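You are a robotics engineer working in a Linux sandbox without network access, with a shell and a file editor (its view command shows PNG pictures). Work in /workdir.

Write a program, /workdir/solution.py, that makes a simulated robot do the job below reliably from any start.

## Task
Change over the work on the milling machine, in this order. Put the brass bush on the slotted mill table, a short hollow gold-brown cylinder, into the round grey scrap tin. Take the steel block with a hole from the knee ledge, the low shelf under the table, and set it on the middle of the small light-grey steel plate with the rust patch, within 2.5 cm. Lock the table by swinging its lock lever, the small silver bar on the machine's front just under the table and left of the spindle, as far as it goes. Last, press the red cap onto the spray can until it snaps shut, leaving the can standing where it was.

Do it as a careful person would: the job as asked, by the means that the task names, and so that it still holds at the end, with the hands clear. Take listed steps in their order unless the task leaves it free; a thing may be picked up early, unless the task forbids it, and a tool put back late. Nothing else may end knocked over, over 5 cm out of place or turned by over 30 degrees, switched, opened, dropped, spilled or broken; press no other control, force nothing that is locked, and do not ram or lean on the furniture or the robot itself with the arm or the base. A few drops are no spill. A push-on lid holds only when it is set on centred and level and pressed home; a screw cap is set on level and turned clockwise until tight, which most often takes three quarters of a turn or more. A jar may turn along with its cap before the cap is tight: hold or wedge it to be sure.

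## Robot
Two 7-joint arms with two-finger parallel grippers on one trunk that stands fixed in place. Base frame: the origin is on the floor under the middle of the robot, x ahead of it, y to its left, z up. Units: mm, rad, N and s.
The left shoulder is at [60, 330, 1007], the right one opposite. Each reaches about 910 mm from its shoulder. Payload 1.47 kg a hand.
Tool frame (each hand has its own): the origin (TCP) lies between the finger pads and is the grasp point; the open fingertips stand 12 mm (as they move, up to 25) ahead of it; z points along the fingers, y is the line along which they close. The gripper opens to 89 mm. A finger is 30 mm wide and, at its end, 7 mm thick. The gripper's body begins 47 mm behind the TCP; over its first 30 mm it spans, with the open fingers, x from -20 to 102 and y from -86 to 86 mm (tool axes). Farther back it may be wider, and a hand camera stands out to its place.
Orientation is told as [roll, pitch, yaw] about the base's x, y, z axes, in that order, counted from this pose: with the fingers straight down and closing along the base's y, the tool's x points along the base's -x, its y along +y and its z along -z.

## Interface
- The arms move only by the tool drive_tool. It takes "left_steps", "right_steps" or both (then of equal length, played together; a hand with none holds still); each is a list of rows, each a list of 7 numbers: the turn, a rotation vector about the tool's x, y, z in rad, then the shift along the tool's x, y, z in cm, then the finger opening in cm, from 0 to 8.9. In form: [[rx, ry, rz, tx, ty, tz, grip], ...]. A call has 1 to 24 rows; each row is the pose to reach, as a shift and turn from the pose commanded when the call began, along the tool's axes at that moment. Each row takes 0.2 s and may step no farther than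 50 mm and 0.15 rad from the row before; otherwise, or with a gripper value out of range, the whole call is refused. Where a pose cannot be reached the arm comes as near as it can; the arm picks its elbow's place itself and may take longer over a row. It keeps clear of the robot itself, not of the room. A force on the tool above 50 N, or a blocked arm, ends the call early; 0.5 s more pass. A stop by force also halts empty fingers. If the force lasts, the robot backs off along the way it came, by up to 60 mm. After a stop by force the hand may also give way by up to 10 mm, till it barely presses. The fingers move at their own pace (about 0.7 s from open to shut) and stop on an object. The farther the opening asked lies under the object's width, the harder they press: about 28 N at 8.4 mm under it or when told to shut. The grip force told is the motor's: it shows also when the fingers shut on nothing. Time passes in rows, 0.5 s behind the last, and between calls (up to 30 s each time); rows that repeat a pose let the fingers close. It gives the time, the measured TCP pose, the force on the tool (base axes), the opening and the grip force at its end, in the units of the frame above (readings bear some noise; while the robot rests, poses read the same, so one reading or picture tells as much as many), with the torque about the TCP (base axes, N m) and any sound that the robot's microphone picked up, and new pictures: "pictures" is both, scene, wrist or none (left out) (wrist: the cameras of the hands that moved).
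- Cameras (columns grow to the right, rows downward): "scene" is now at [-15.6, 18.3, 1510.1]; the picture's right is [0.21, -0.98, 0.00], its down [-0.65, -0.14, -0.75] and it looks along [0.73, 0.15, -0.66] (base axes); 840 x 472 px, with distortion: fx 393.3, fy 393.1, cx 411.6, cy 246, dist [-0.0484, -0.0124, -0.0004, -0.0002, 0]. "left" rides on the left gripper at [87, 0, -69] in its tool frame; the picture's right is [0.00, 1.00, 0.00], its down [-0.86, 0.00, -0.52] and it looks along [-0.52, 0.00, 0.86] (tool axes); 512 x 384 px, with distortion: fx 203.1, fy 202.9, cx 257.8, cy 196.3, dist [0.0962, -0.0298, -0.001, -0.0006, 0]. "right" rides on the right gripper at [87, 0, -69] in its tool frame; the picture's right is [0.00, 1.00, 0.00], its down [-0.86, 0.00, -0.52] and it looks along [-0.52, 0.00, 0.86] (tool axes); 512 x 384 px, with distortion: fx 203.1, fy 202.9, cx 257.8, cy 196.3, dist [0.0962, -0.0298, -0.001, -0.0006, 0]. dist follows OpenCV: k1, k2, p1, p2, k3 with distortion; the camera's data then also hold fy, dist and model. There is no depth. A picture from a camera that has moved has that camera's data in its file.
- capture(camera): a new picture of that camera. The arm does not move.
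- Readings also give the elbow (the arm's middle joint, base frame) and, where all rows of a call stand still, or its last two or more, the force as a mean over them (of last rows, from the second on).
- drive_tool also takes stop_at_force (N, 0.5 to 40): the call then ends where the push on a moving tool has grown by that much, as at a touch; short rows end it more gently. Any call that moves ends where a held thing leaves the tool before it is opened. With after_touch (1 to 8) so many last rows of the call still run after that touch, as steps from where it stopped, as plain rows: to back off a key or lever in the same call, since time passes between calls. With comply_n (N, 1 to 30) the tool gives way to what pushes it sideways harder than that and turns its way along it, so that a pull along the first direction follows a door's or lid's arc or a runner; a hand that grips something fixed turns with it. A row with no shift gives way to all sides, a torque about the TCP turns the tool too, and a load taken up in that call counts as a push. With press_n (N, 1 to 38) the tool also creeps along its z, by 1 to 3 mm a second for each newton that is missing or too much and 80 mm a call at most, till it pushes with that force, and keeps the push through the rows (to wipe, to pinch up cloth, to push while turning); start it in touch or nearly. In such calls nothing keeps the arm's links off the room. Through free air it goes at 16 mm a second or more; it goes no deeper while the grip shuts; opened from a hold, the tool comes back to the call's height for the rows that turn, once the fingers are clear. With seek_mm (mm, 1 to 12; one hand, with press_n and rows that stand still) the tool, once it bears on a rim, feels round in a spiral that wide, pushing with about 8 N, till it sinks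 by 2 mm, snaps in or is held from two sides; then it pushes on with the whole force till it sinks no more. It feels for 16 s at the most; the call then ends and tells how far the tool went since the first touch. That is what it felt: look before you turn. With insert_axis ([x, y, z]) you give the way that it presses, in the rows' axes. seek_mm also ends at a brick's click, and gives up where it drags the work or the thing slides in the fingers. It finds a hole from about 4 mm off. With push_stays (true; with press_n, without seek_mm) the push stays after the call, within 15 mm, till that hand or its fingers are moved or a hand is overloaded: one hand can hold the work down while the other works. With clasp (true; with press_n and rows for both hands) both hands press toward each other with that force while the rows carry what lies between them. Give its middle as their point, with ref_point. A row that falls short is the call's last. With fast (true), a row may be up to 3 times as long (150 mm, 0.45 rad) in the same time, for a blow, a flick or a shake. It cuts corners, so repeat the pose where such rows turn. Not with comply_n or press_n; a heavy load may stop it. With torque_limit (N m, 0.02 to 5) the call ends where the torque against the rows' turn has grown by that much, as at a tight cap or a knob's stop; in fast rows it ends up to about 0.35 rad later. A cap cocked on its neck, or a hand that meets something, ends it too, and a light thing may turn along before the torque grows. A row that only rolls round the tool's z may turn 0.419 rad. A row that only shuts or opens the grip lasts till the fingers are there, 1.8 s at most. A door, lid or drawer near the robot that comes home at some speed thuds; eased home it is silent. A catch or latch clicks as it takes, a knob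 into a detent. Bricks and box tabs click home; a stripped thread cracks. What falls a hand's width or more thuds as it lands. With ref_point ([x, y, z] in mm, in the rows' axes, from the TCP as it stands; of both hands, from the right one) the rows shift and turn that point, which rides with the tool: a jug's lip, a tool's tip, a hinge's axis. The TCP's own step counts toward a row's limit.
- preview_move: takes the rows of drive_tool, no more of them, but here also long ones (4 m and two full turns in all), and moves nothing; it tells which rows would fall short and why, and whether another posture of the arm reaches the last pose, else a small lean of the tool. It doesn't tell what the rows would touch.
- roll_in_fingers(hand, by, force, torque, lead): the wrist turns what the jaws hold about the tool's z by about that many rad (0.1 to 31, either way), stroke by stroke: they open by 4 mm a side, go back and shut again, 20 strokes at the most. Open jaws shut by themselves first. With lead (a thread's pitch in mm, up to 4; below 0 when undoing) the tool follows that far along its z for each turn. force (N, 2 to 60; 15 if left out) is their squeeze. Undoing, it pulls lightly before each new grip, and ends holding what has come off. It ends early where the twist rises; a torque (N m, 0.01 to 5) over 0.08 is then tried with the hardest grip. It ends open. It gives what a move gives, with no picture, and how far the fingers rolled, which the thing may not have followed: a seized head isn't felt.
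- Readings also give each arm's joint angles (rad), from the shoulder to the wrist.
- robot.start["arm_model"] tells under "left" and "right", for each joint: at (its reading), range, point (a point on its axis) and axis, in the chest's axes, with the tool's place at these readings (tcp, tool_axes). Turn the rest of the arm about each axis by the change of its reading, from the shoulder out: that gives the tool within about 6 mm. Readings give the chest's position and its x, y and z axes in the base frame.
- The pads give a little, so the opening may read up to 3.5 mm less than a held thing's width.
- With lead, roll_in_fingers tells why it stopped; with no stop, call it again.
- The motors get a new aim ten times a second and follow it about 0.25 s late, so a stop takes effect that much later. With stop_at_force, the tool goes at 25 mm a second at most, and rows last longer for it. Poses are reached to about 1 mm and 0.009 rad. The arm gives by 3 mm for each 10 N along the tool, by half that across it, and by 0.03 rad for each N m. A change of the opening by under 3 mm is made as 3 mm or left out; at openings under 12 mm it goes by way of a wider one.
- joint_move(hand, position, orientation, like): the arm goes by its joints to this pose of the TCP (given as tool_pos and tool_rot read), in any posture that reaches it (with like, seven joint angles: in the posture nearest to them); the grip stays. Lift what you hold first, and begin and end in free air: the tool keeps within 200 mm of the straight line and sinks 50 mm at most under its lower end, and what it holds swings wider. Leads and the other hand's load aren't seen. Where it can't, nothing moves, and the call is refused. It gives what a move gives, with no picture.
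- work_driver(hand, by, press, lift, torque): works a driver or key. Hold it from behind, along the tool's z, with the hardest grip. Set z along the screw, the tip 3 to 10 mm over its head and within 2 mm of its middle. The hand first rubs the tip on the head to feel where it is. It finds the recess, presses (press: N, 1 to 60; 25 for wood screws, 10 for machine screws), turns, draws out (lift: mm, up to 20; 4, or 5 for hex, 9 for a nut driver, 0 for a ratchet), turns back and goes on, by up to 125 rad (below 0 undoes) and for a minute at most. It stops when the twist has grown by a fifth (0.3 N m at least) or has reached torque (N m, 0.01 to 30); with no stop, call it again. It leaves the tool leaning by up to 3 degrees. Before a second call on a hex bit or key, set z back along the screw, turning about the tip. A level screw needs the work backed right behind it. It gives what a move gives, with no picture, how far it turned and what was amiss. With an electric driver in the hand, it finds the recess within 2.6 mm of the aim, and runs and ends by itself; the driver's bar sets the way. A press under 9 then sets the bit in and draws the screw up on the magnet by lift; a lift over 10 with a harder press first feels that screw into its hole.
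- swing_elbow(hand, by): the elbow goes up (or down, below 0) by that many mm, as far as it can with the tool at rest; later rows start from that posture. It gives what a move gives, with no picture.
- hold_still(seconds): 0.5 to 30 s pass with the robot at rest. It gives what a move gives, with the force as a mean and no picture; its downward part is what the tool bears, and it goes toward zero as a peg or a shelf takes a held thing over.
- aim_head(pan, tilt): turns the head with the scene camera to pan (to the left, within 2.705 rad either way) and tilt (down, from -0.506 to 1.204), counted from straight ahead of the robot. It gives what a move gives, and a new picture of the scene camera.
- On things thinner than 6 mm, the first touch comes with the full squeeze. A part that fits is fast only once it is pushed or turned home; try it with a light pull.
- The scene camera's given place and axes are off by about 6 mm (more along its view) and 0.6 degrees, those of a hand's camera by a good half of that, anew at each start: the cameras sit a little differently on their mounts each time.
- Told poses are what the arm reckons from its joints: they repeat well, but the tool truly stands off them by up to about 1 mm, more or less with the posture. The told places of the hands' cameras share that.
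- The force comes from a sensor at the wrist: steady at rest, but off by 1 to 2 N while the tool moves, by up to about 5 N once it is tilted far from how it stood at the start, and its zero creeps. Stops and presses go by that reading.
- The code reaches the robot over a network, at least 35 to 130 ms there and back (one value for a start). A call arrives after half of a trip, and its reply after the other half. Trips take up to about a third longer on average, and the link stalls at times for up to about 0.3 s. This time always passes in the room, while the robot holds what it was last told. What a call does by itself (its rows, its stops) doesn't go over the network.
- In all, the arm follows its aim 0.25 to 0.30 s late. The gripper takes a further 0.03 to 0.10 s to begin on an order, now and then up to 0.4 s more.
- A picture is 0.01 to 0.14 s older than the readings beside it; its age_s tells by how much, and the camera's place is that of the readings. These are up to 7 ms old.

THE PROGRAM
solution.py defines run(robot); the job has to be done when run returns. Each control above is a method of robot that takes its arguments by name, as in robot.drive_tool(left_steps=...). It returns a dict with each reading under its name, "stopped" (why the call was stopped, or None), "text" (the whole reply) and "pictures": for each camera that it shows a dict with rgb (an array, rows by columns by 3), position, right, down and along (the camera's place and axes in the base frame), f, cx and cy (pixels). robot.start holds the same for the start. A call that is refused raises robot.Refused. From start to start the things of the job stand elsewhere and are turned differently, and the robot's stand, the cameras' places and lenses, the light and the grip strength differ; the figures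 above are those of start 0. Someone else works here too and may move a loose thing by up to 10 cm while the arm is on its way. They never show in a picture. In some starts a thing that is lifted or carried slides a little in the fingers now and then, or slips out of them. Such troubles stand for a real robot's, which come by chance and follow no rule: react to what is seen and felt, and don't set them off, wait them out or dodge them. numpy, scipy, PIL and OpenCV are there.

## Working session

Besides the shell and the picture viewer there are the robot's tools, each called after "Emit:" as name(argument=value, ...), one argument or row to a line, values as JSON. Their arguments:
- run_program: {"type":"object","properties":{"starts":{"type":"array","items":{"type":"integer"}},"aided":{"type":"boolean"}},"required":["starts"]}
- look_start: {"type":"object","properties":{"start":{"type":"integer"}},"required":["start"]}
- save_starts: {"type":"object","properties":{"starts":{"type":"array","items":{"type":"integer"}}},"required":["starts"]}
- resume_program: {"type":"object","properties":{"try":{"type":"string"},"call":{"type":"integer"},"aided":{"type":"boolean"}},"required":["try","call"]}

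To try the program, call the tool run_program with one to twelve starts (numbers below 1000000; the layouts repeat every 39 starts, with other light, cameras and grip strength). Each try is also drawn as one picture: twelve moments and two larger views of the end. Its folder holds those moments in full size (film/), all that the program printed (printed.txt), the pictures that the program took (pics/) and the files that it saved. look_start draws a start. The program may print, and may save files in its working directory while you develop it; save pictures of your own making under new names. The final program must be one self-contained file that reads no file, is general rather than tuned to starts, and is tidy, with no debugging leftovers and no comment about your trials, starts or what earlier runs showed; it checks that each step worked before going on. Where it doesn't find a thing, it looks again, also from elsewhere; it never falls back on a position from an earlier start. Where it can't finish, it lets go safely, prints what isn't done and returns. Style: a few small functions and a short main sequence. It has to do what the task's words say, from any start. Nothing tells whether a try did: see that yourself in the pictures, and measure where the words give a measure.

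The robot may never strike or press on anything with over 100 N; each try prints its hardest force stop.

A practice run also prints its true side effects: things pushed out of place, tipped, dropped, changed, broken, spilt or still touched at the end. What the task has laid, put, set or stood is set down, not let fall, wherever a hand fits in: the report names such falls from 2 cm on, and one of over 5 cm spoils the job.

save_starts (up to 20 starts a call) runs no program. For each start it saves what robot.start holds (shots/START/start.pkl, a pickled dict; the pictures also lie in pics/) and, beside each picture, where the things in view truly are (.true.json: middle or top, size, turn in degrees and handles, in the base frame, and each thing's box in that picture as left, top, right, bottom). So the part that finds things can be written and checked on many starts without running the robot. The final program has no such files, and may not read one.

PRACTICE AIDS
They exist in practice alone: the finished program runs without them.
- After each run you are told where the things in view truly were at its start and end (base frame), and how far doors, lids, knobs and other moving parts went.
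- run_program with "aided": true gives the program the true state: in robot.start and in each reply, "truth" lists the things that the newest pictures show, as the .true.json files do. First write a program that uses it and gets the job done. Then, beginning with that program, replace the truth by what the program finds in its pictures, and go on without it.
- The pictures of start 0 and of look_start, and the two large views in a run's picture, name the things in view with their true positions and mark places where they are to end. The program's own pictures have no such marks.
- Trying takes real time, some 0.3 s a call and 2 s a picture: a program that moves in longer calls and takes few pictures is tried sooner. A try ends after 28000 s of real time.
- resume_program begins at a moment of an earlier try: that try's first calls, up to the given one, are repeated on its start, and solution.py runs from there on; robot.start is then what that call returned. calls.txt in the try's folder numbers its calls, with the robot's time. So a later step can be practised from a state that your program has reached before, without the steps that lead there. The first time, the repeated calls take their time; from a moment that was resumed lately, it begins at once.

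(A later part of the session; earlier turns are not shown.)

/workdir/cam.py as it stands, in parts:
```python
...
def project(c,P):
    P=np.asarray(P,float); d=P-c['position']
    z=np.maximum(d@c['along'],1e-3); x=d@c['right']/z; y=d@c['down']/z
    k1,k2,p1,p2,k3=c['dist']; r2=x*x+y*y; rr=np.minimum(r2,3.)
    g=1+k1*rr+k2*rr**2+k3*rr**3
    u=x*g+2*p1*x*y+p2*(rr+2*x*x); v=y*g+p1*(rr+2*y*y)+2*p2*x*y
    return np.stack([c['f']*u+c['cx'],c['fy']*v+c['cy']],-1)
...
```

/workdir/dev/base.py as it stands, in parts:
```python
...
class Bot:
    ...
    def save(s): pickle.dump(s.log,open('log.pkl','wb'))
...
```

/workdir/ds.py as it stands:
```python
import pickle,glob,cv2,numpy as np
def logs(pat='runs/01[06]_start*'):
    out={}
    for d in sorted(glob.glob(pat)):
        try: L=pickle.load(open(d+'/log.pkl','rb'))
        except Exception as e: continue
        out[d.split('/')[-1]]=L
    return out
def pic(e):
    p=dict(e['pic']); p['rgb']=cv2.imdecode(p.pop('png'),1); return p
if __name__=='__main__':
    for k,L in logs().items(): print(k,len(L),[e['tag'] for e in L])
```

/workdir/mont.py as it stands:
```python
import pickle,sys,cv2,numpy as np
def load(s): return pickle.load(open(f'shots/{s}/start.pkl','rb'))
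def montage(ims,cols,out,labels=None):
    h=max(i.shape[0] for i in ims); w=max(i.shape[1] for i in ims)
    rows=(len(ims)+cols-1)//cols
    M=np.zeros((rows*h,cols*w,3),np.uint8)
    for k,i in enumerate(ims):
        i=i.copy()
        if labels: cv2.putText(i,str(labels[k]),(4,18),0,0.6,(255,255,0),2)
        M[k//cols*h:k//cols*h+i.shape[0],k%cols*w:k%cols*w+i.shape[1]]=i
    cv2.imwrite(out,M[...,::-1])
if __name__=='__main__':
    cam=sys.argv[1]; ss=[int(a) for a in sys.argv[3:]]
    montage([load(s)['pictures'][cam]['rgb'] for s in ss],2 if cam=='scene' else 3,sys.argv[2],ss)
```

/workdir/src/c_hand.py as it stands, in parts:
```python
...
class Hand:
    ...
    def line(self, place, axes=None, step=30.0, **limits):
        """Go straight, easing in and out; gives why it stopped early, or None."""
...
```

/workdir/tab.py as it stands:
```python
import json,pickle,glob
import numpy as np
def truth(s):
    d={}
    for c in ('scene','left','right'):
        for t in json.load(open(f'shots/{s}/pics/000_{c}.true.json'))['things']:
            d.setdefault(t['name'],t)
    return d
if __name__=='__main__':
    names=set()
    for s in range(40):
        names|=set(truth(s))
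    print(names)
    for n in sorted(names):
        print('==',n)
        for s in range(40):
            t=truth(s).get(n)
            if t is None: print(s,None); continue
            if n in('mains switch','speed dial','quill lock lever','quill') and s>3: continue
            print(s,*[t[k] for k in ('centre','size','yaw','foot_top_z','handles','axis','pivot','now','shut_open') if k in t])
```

View /workdir/v/a.png

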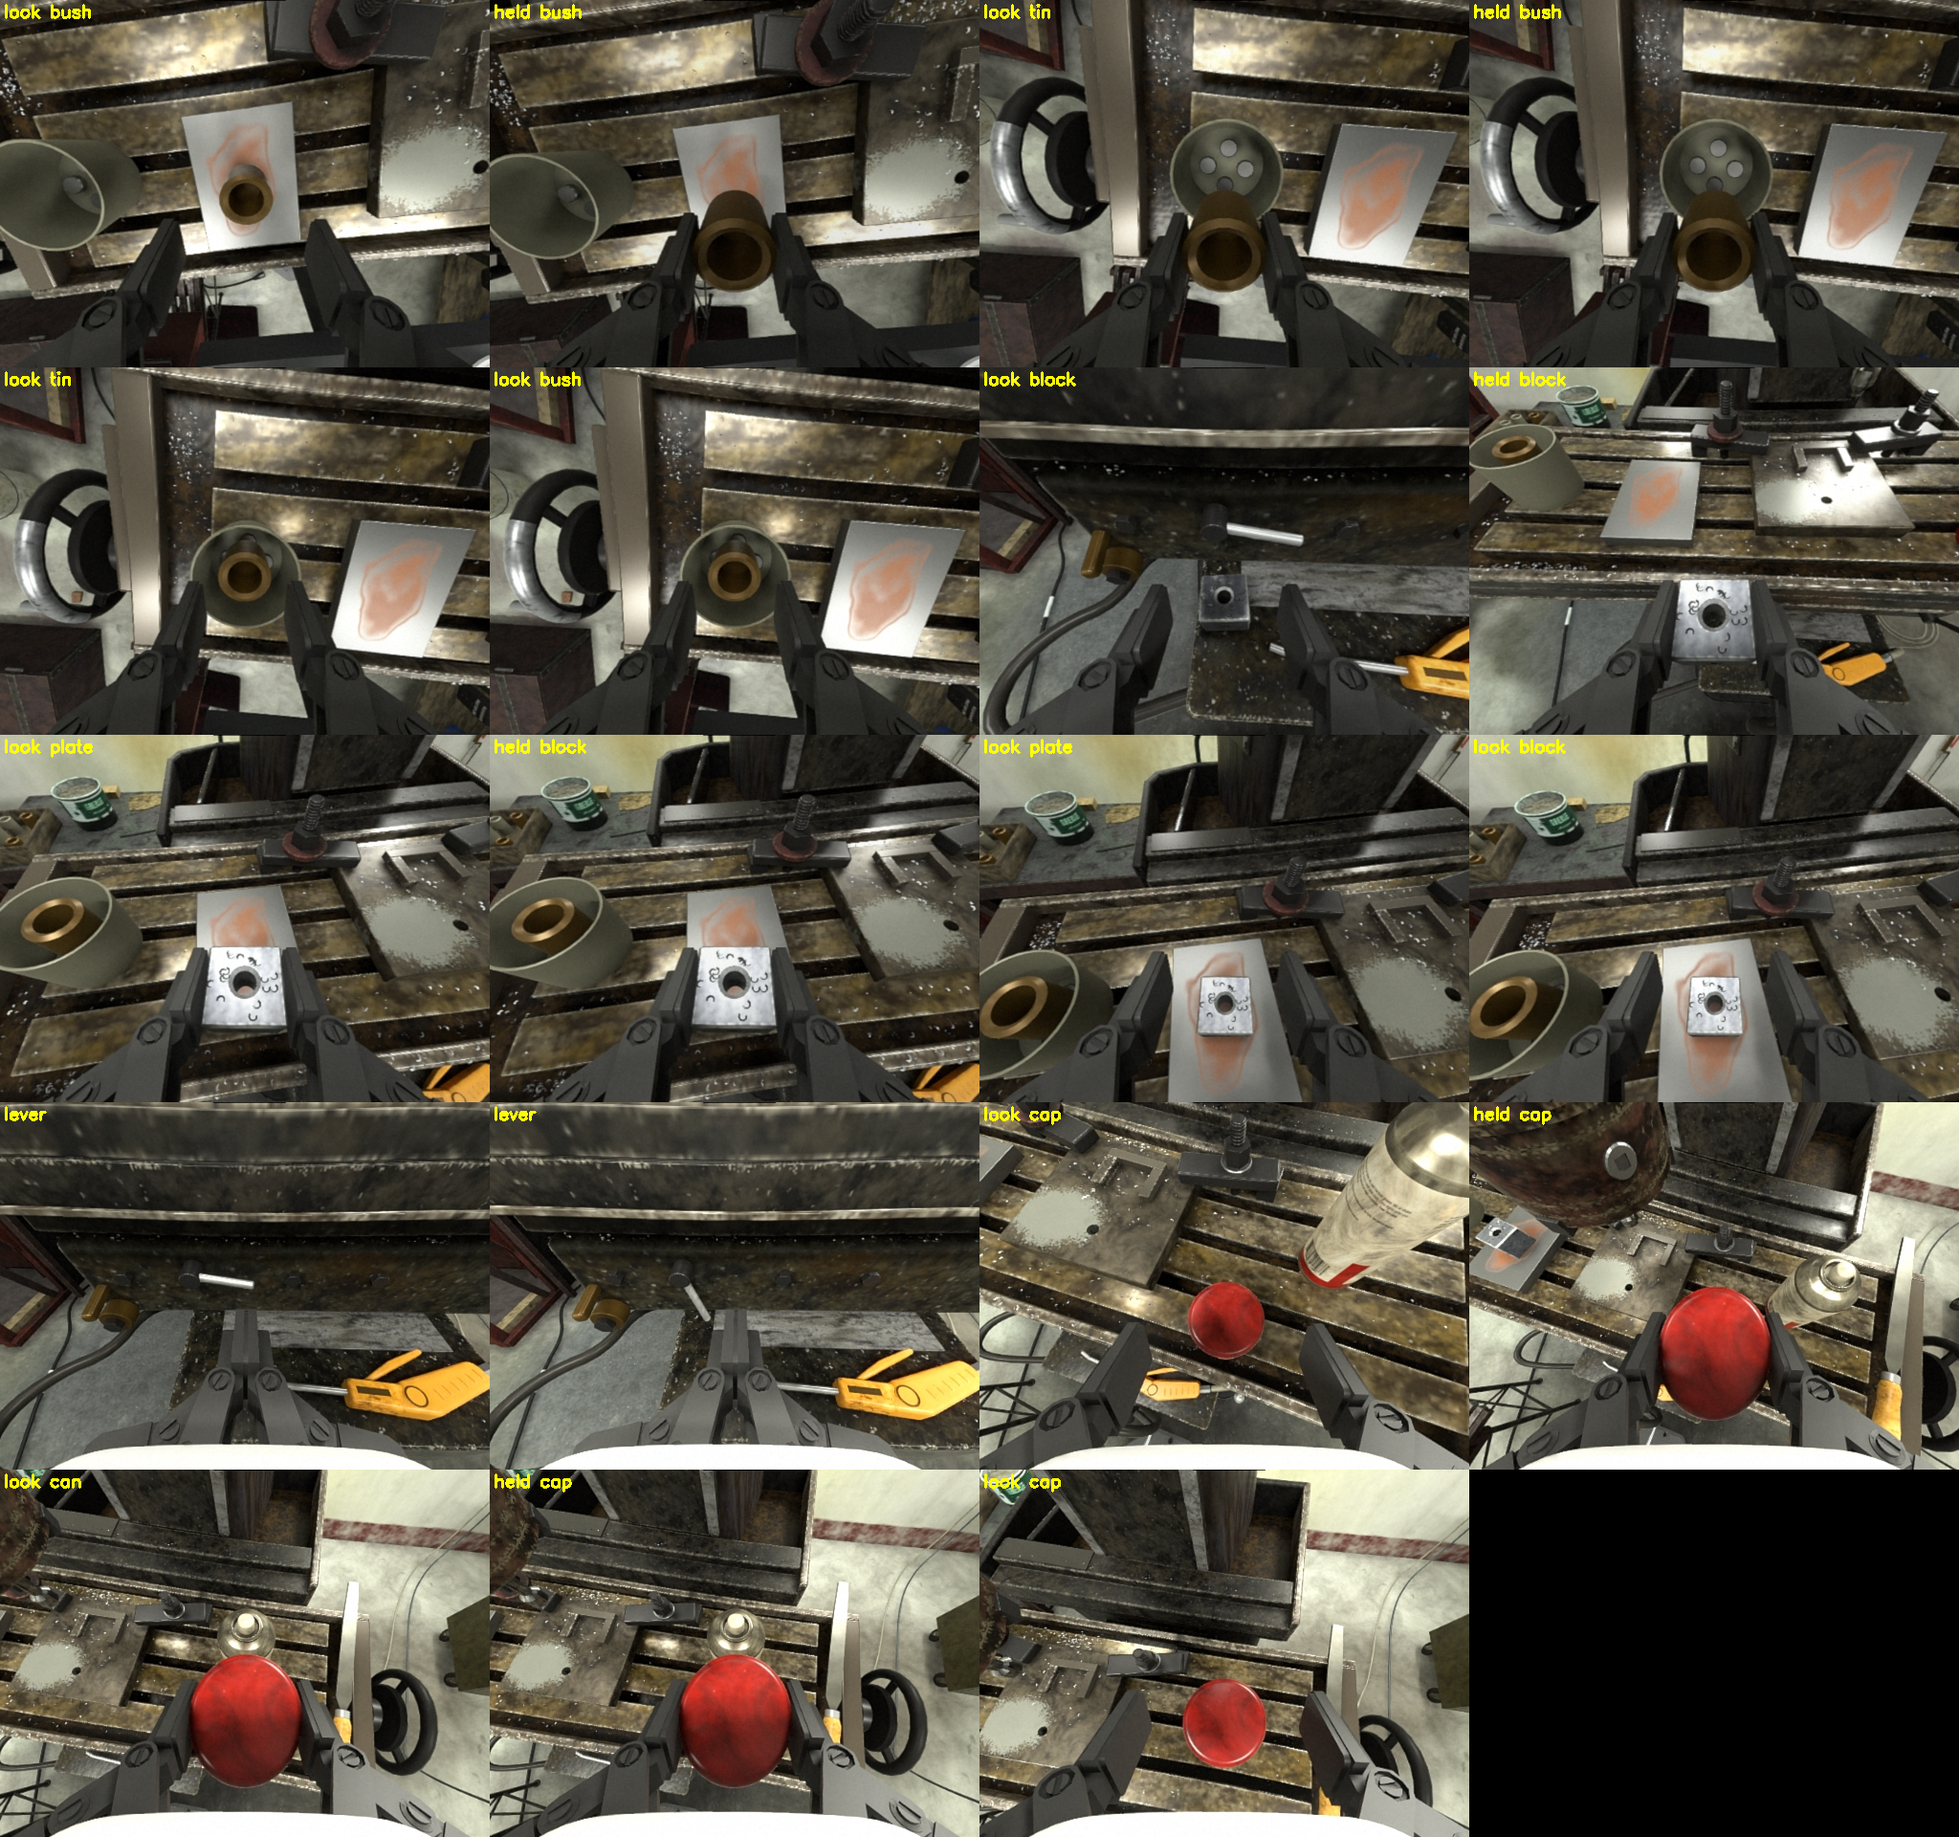

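```bash
cd /workdir && python - <<'EOF'
from ds import *; from mont import montage
D=logs()
ims=[];lab=[]
for k in ['010_start1','016_start5','016_start8','016_start9','016_start46','016_start59']:
    e=[e for e in D[k] if e['tag']=='survey'][0]; ims.append(pic(e)['rgb']); lab.append(k)
montage(ims,2,'v/a.png',lab)
EOF
```

```text
(no output)
```

View /workdir/v/a.png

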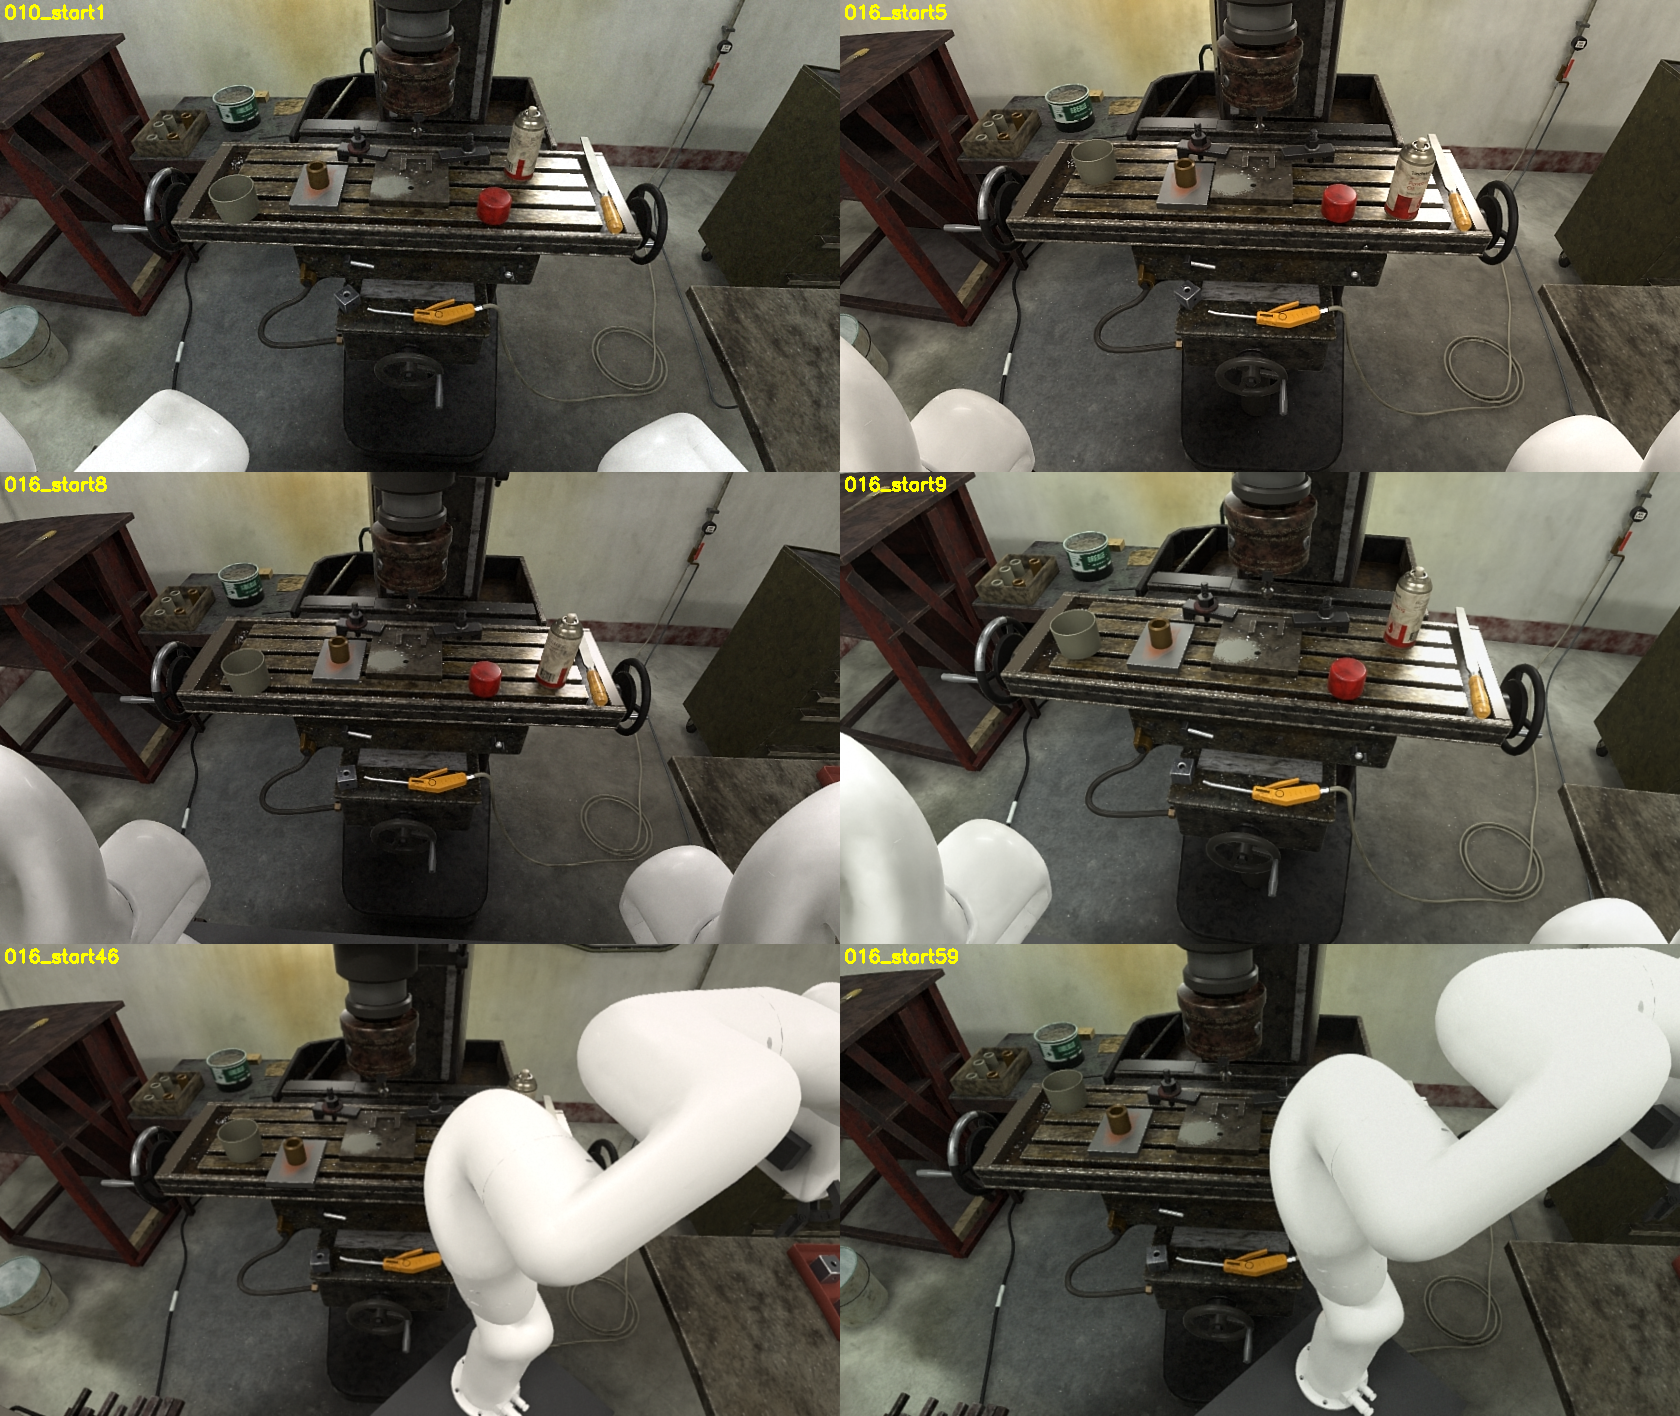

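```bash
cd /workdir && cat > frames.py <<'EOF'
from tab import truth
import numpy as np, math
def frame(s):
    t=truth(s)['table lock lever']; yaw=math.atan2(t['axis'][1],t['axis'][0]); c,si=math.cos(yaw),math.sin(yaw)
    o=np.array(t['pivot'][:2])-np.array([[c,-si],[si,c]])@[-155,145]; return o[0],o[1],yaw
EOF
python - <<'EOF'
from mont import *; from cam import *; from frames import frame
import math
print(sorted({tuple(np.round(frame(s),2).tolist()) for s in range(40)}))
ims=[];lab=[]
for s in (0,3,7,12,20,25):
    x0,y0,a=frame(s); P=load(s)['pictures']
    for cam in('scene','left','right'):
        xs=np.arange(250,-400,-2.); ys=np.arange(620,-620,-2.)
        X,Y=np.meshgrid(xs,ys,indexing='ij')
        W=np.stack([x0+X*math.cos(a)-Y*math.sin(a),y0+X*math.sin(a)+Y*math.cos(a),X*0+940],-1)
        uv=project(P[cam],W).astype(np.float32)
        ims.append(gam(cv2.remap(P[cam]['rgb'],uv[...,0],uv[...,1],cv2.INTER_LINEAR),0.7)); lab.append(f'{s} {cam}')
montage(ims,3,'v/a.png',lab)
EOF
```

```text
[(534.07, -491.13, -0.79), (569.07, -527.13, -0.79), (625.0, 30.0, 0.0), (675.0, 30.0, 0.0), (675.0, 80.0, 0.0), (725.0, 30.0, 0.0), (725.0, 80.0, 0.0), (775.0, 30.0, 0.0), (775.0, 80.0, 0.0), (825.0, 30.0, 0.0)]
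```

View /workdir/v/a.png

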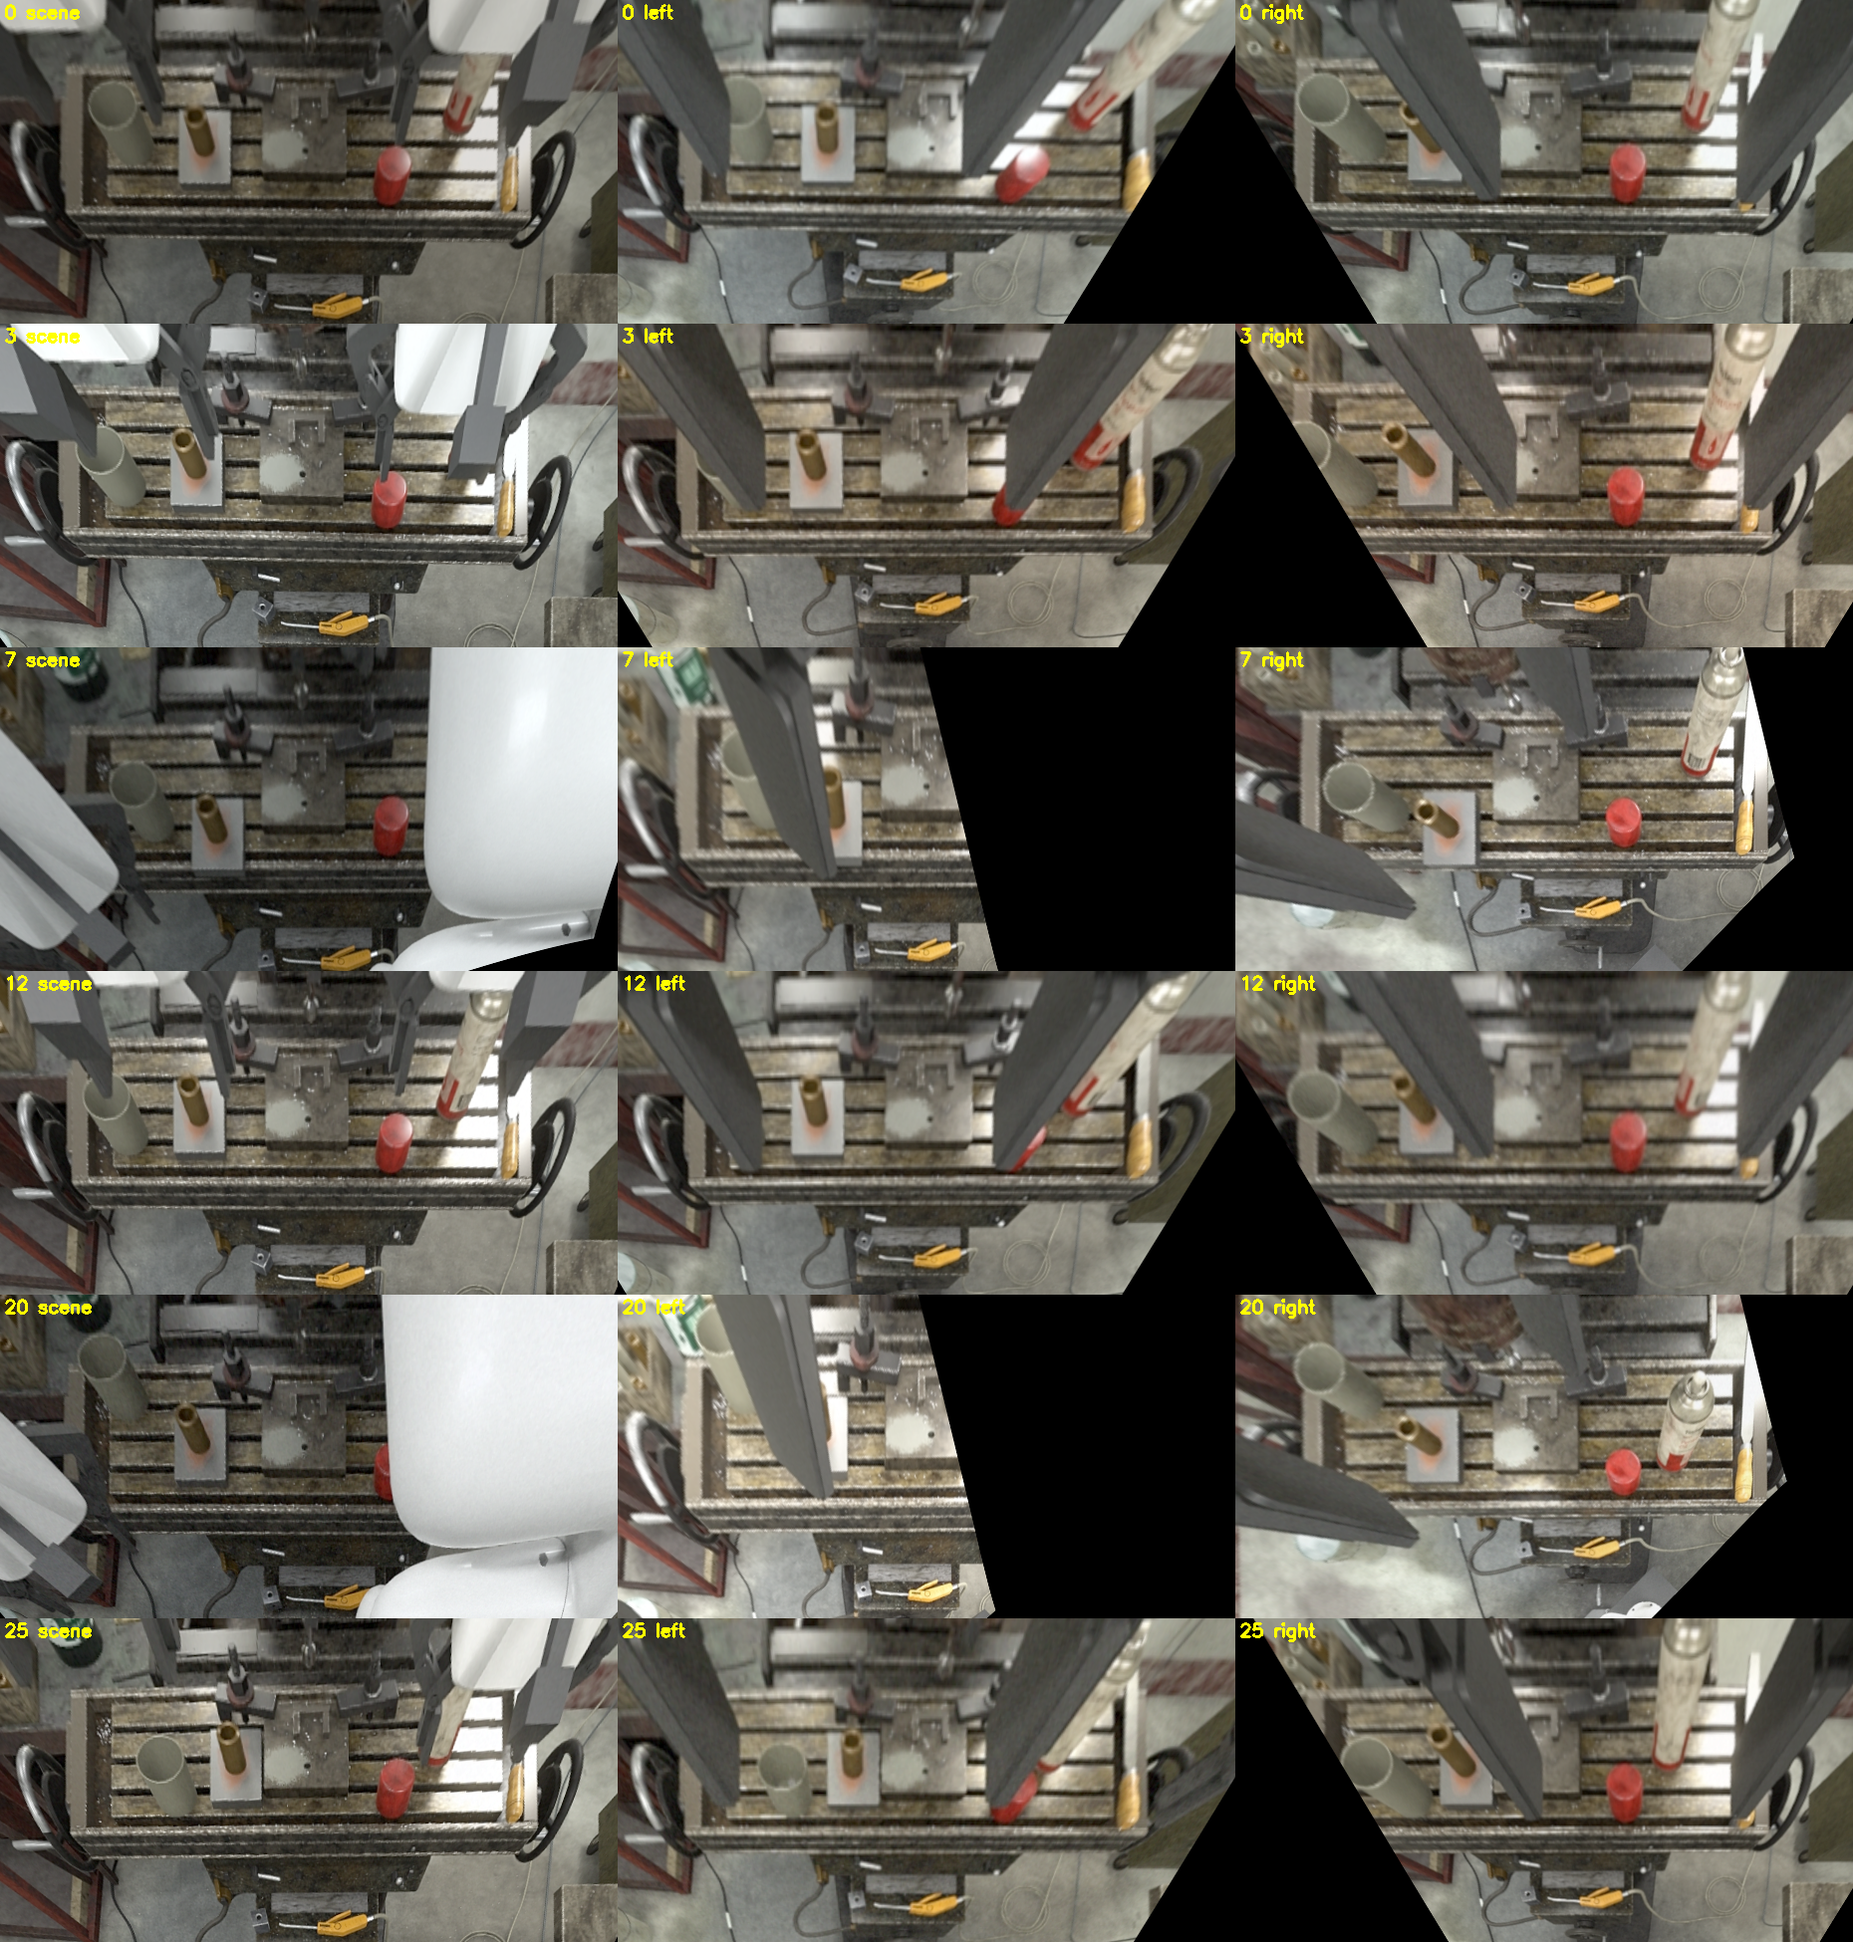

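```bash
cd /workdir && python - <<'EOF'
from mont import *; from cam import *; from frames import frame
import math
acc=[]
xs=np.arange(160,-260,-1.); ys=np.arange(560,-520,-1.)
X,Y=np.meshgrid(xs,ys,indexing='ij')
for s in range(40):
    x0,y0,a=frame(s); P=load(s)['pictures']
    if a: continue
    for cam in('scene',):
        W=np.stack([x0+X*math.cos(a)-Y*math.sin(a),y0+X*math.sin(a)+Y*math.cos(a),X*0+940],-1)
        uv=project(P[cam],W).astype(np.float32)
        acc.append(cv2.remap(P[cam]['rgb'],uv[...,0],uv[...,1],cv2.INTER_LINEAR))
M=np.median(acc,0).astype(np.uint8)
acc=[]
for s in range(40):
    x0,y0,a=frame(s); P=load(s)['pictures']
    for cam in('left','right'):
        W=np.stack([x0+X*math.cos(a)-Y*math.sin(a),y0+X*math.sin(a)+Y*math.cos(a),X*0+940],-1)
        uv=project(P[cam],W).astype(np.float32)
        acc.append(cv2.remap(P[cam]['rgb'],uv[...,0],uv[...,1],cv2.INTER_LINEAR))
M2=np.percentile(acc,60,axis=0).astype(np.uint8)
out=[]
for m in (M,M2):
    o=cv2.resize(gam(m,0.7),None,fx=1.7,fy=1.7,interpolation=cv2.INTER_CUBIC)
    for y in range(-500,560,50):
        U=int((560-y+.5)*1.7); cv2.line(o,(U,0),(U,8),(255,255,0),1); cv2.putText(o,str(y),(U-14,20),0,0.4,(255,255,0),1)
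    for x in range(-250,160,25):
        V=int((160-x+.5)*1.7); cv2.line(o,(0,V),(8,V),(255,255,0),1); cv2.putText(o,str(x),(10,V+4),0,0.4,(255,255,0),1)
    out.append(o)
save('v/a.png',np.vstack(out))
g=M2.mean(2)
def prof(v,ax): return ' '.join(f'{int(a)}:{int(b)}' for a,b in zip(ax,v))
print(prof(g[:,(ys<-190)&(ys>-330)].mean(1)[::3],xs[::3]))
print(prof(g[(xs<-110)&(xs>-140)].mean(0)[::4][20:50],ys[::4][20:50]))
EOF
```

```text
160:53 157:53 154:53 151:53 148:55 145:57 142:59 139:62 136:65 133:66 130:66 127:68 124:71 121:82 118:96 115:107 112:116 109:118 106:112 103:101 100:90 97:79 94:75 91:83 88:93 85:109 82:115 79:123 76:125 73:126 70:126 67:126 64:127 61:127 58:128 55:130 52:131 49:129 46:123 43:114 40:98 37:82 34:73 31:75 28:83 25:98 22:115 19:126 16:130 13:130 10:130 7:129 4:128 1:128 -2:129 -5:128 -8:129 -11:129 -14:128 -17:124 -20:109 -23:90 -26:70 -29:56 -32:55 -35:62 -38:81 -41:100 -44:114 -47:120 -50:122 -53:122 -56:121 -59:121 -62:122 -65:122 -68:121 -71:120 -74:119 -77:118 -80:115 -83:102 -86:84 -89:66 -92:50 -95:45 -98:52 -101:69 -104:84 -107:92 -110:97 -113:97 -116:97 -119:96 -122:95 -125:94 -128:93 -131:91 -134:93 -137:100 -140:97 -143:84 -146:53 -149:30 -152:23 -155:21 -158:23 -161:37 -164:73 -167:96 -170:116 -173:124 -176:115 -179:96 -182:61 -185:41 -188:37 -191:40 -194:46 -197:46 -200:42 -203:37 -206:34 -209:37 -212:55 -215:78 -218:88 -221:94 -224:97 -227:99 -230:101 -233:102 -236:102 -239:103 -242:102 -245:103 -248:103 -251:104 -254:104 -257:104
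480:84 476:84 472:85 468:85 464:87 460:84 456:68 452:43 448:30 444:28 440:29 436:32 432:34 428:37 424:39 420:40 416:41 412:42 408:50 404:67 400:77 396:82 392:84 388:87 384:90 380:92 376:89 372:84 368:79 364:76
```

View /workdir/v/a.png

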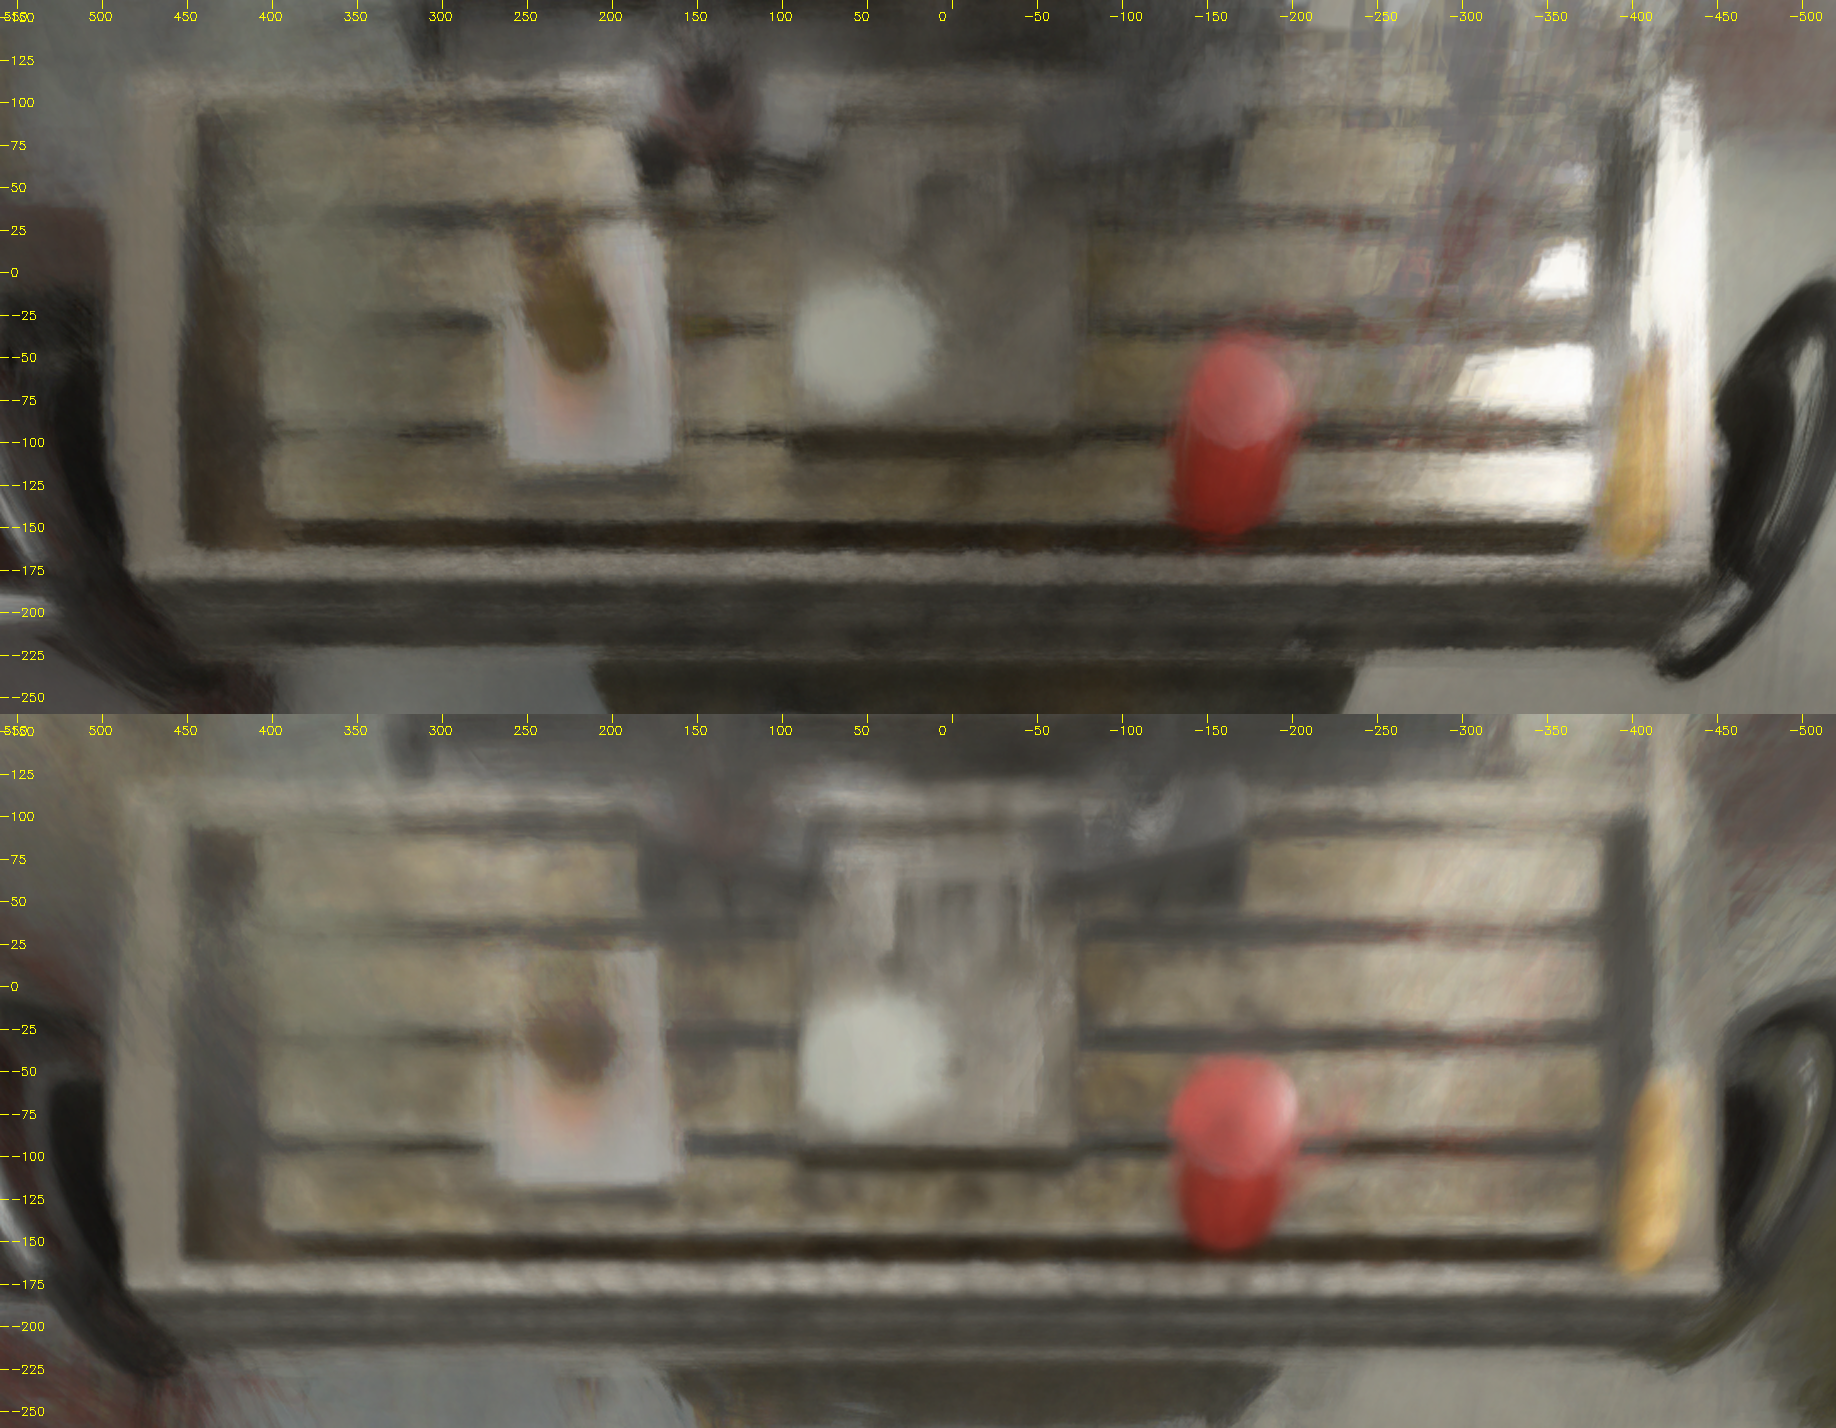

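```bash
cd /workdir && cat > cases.py <<'EOF'
import math,numpy as np,json,pickle,functools
from ds import *; from mont import load; from frames import frame
NAMES=dict(bush='blind bush',tin='scrap tin',block='half-chamfered steel block',plate='steel plate',cap='lid',can='penetrating oil can')
def local(fr,t):
    c,s=math.cos(fr[2]),math.sin(fr[2]); d=np.array(t['centre'][:2])-fr[:2]
    return np.array([c*d[0]+s*d[1],-s*d[0]+c*d[1],t['foot_top_z'][1],math.radians(t['yaw'])-fr[2]])
def mpic(p,fr):
    c,s=math.cos(fr[2]),math.sin(fr[2]); R=np.array([[c,-s,0],[s,c,0],[0,0,1]]); q=dict(p)
    q['position']=(np.array(p['position'])-[fr[0],fr[1],0])@R
    for k in('right','down','along'): q[k]=np.array(p[k])@R
    return q
def cases(pat='runs/01[06]_start*'):
    for k,L in logs(pat).items():
        for i,e in enumerate(L):
            if e['tag']=='start': continue
            fr=np.array(e['frame'])
            yield dict(id=f'{k}:{i}',tag=e['tag'],cam=e['cam'],raw=pic(e),pic=mpic(pic(e),fr),fr=fr,e=e,
               now={n:local(fr,e['now'][N]) for n,N in NAMES.items() if N in e['now']},all={n:local(fr,e['all'][N]) for n,N in NAMES.items() if N in e['all']})
def start_cases(ss=range(40)):
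    for s in ss:
        fr=np.array(frame(s)); P=load(s)['pictures']
        for cam in P:
            now={t['name']:t for t in json.load(open(f'shots/{s}/pics/000_{cam}.true.json'))['things']}
            yield dict(id=f's{s}:{cam}',tag='start',cam=cam,raw=P[cam],pic=mpic(P[cam],fr),fr=fr,now={n:local(fr,now[N]) for n,N in NAMES.items() if N in now})
EOF
cat > t6.py <<'EOF'
from cases import *; from cam import *; from mont import montage
C=list(cases())
def top(c,p,half,res,dz=0):
    g=np.arange(half,-half,-res); P=np.stack(np.broadcast_arrays(p[0]+g[:,None],p[1]+g[None,:],p[2]-dz),-1)
    uv=project(c['pic'],P).astype(np.float32); return cv2.remap(c['pic']['rgb'],uv[...,0],uv[...,1],cv2.INTER_CUBIC)
import sys
rows=[]
for n,half in (('bush',50),('tin',75),('plate',100),('block',50),('cap',60),('can',60)):
    for sel in (lambda c:c['tag']=='survey', lambda c:c['tag']=='look '+n):
        cs=[c for c in C if sel(c) and n in c['now']]; cs=[cs[i] for i in np.linspace(0,len(cs)-1,13).astype(int)]
        rows+=[gam(top(c,c['now'][n],half,half/75),0.8)[:150,:150] for c in cs]
montage(rows,13,'v/a.png')
EOF
python t6.py
```

```text
(no output)
```

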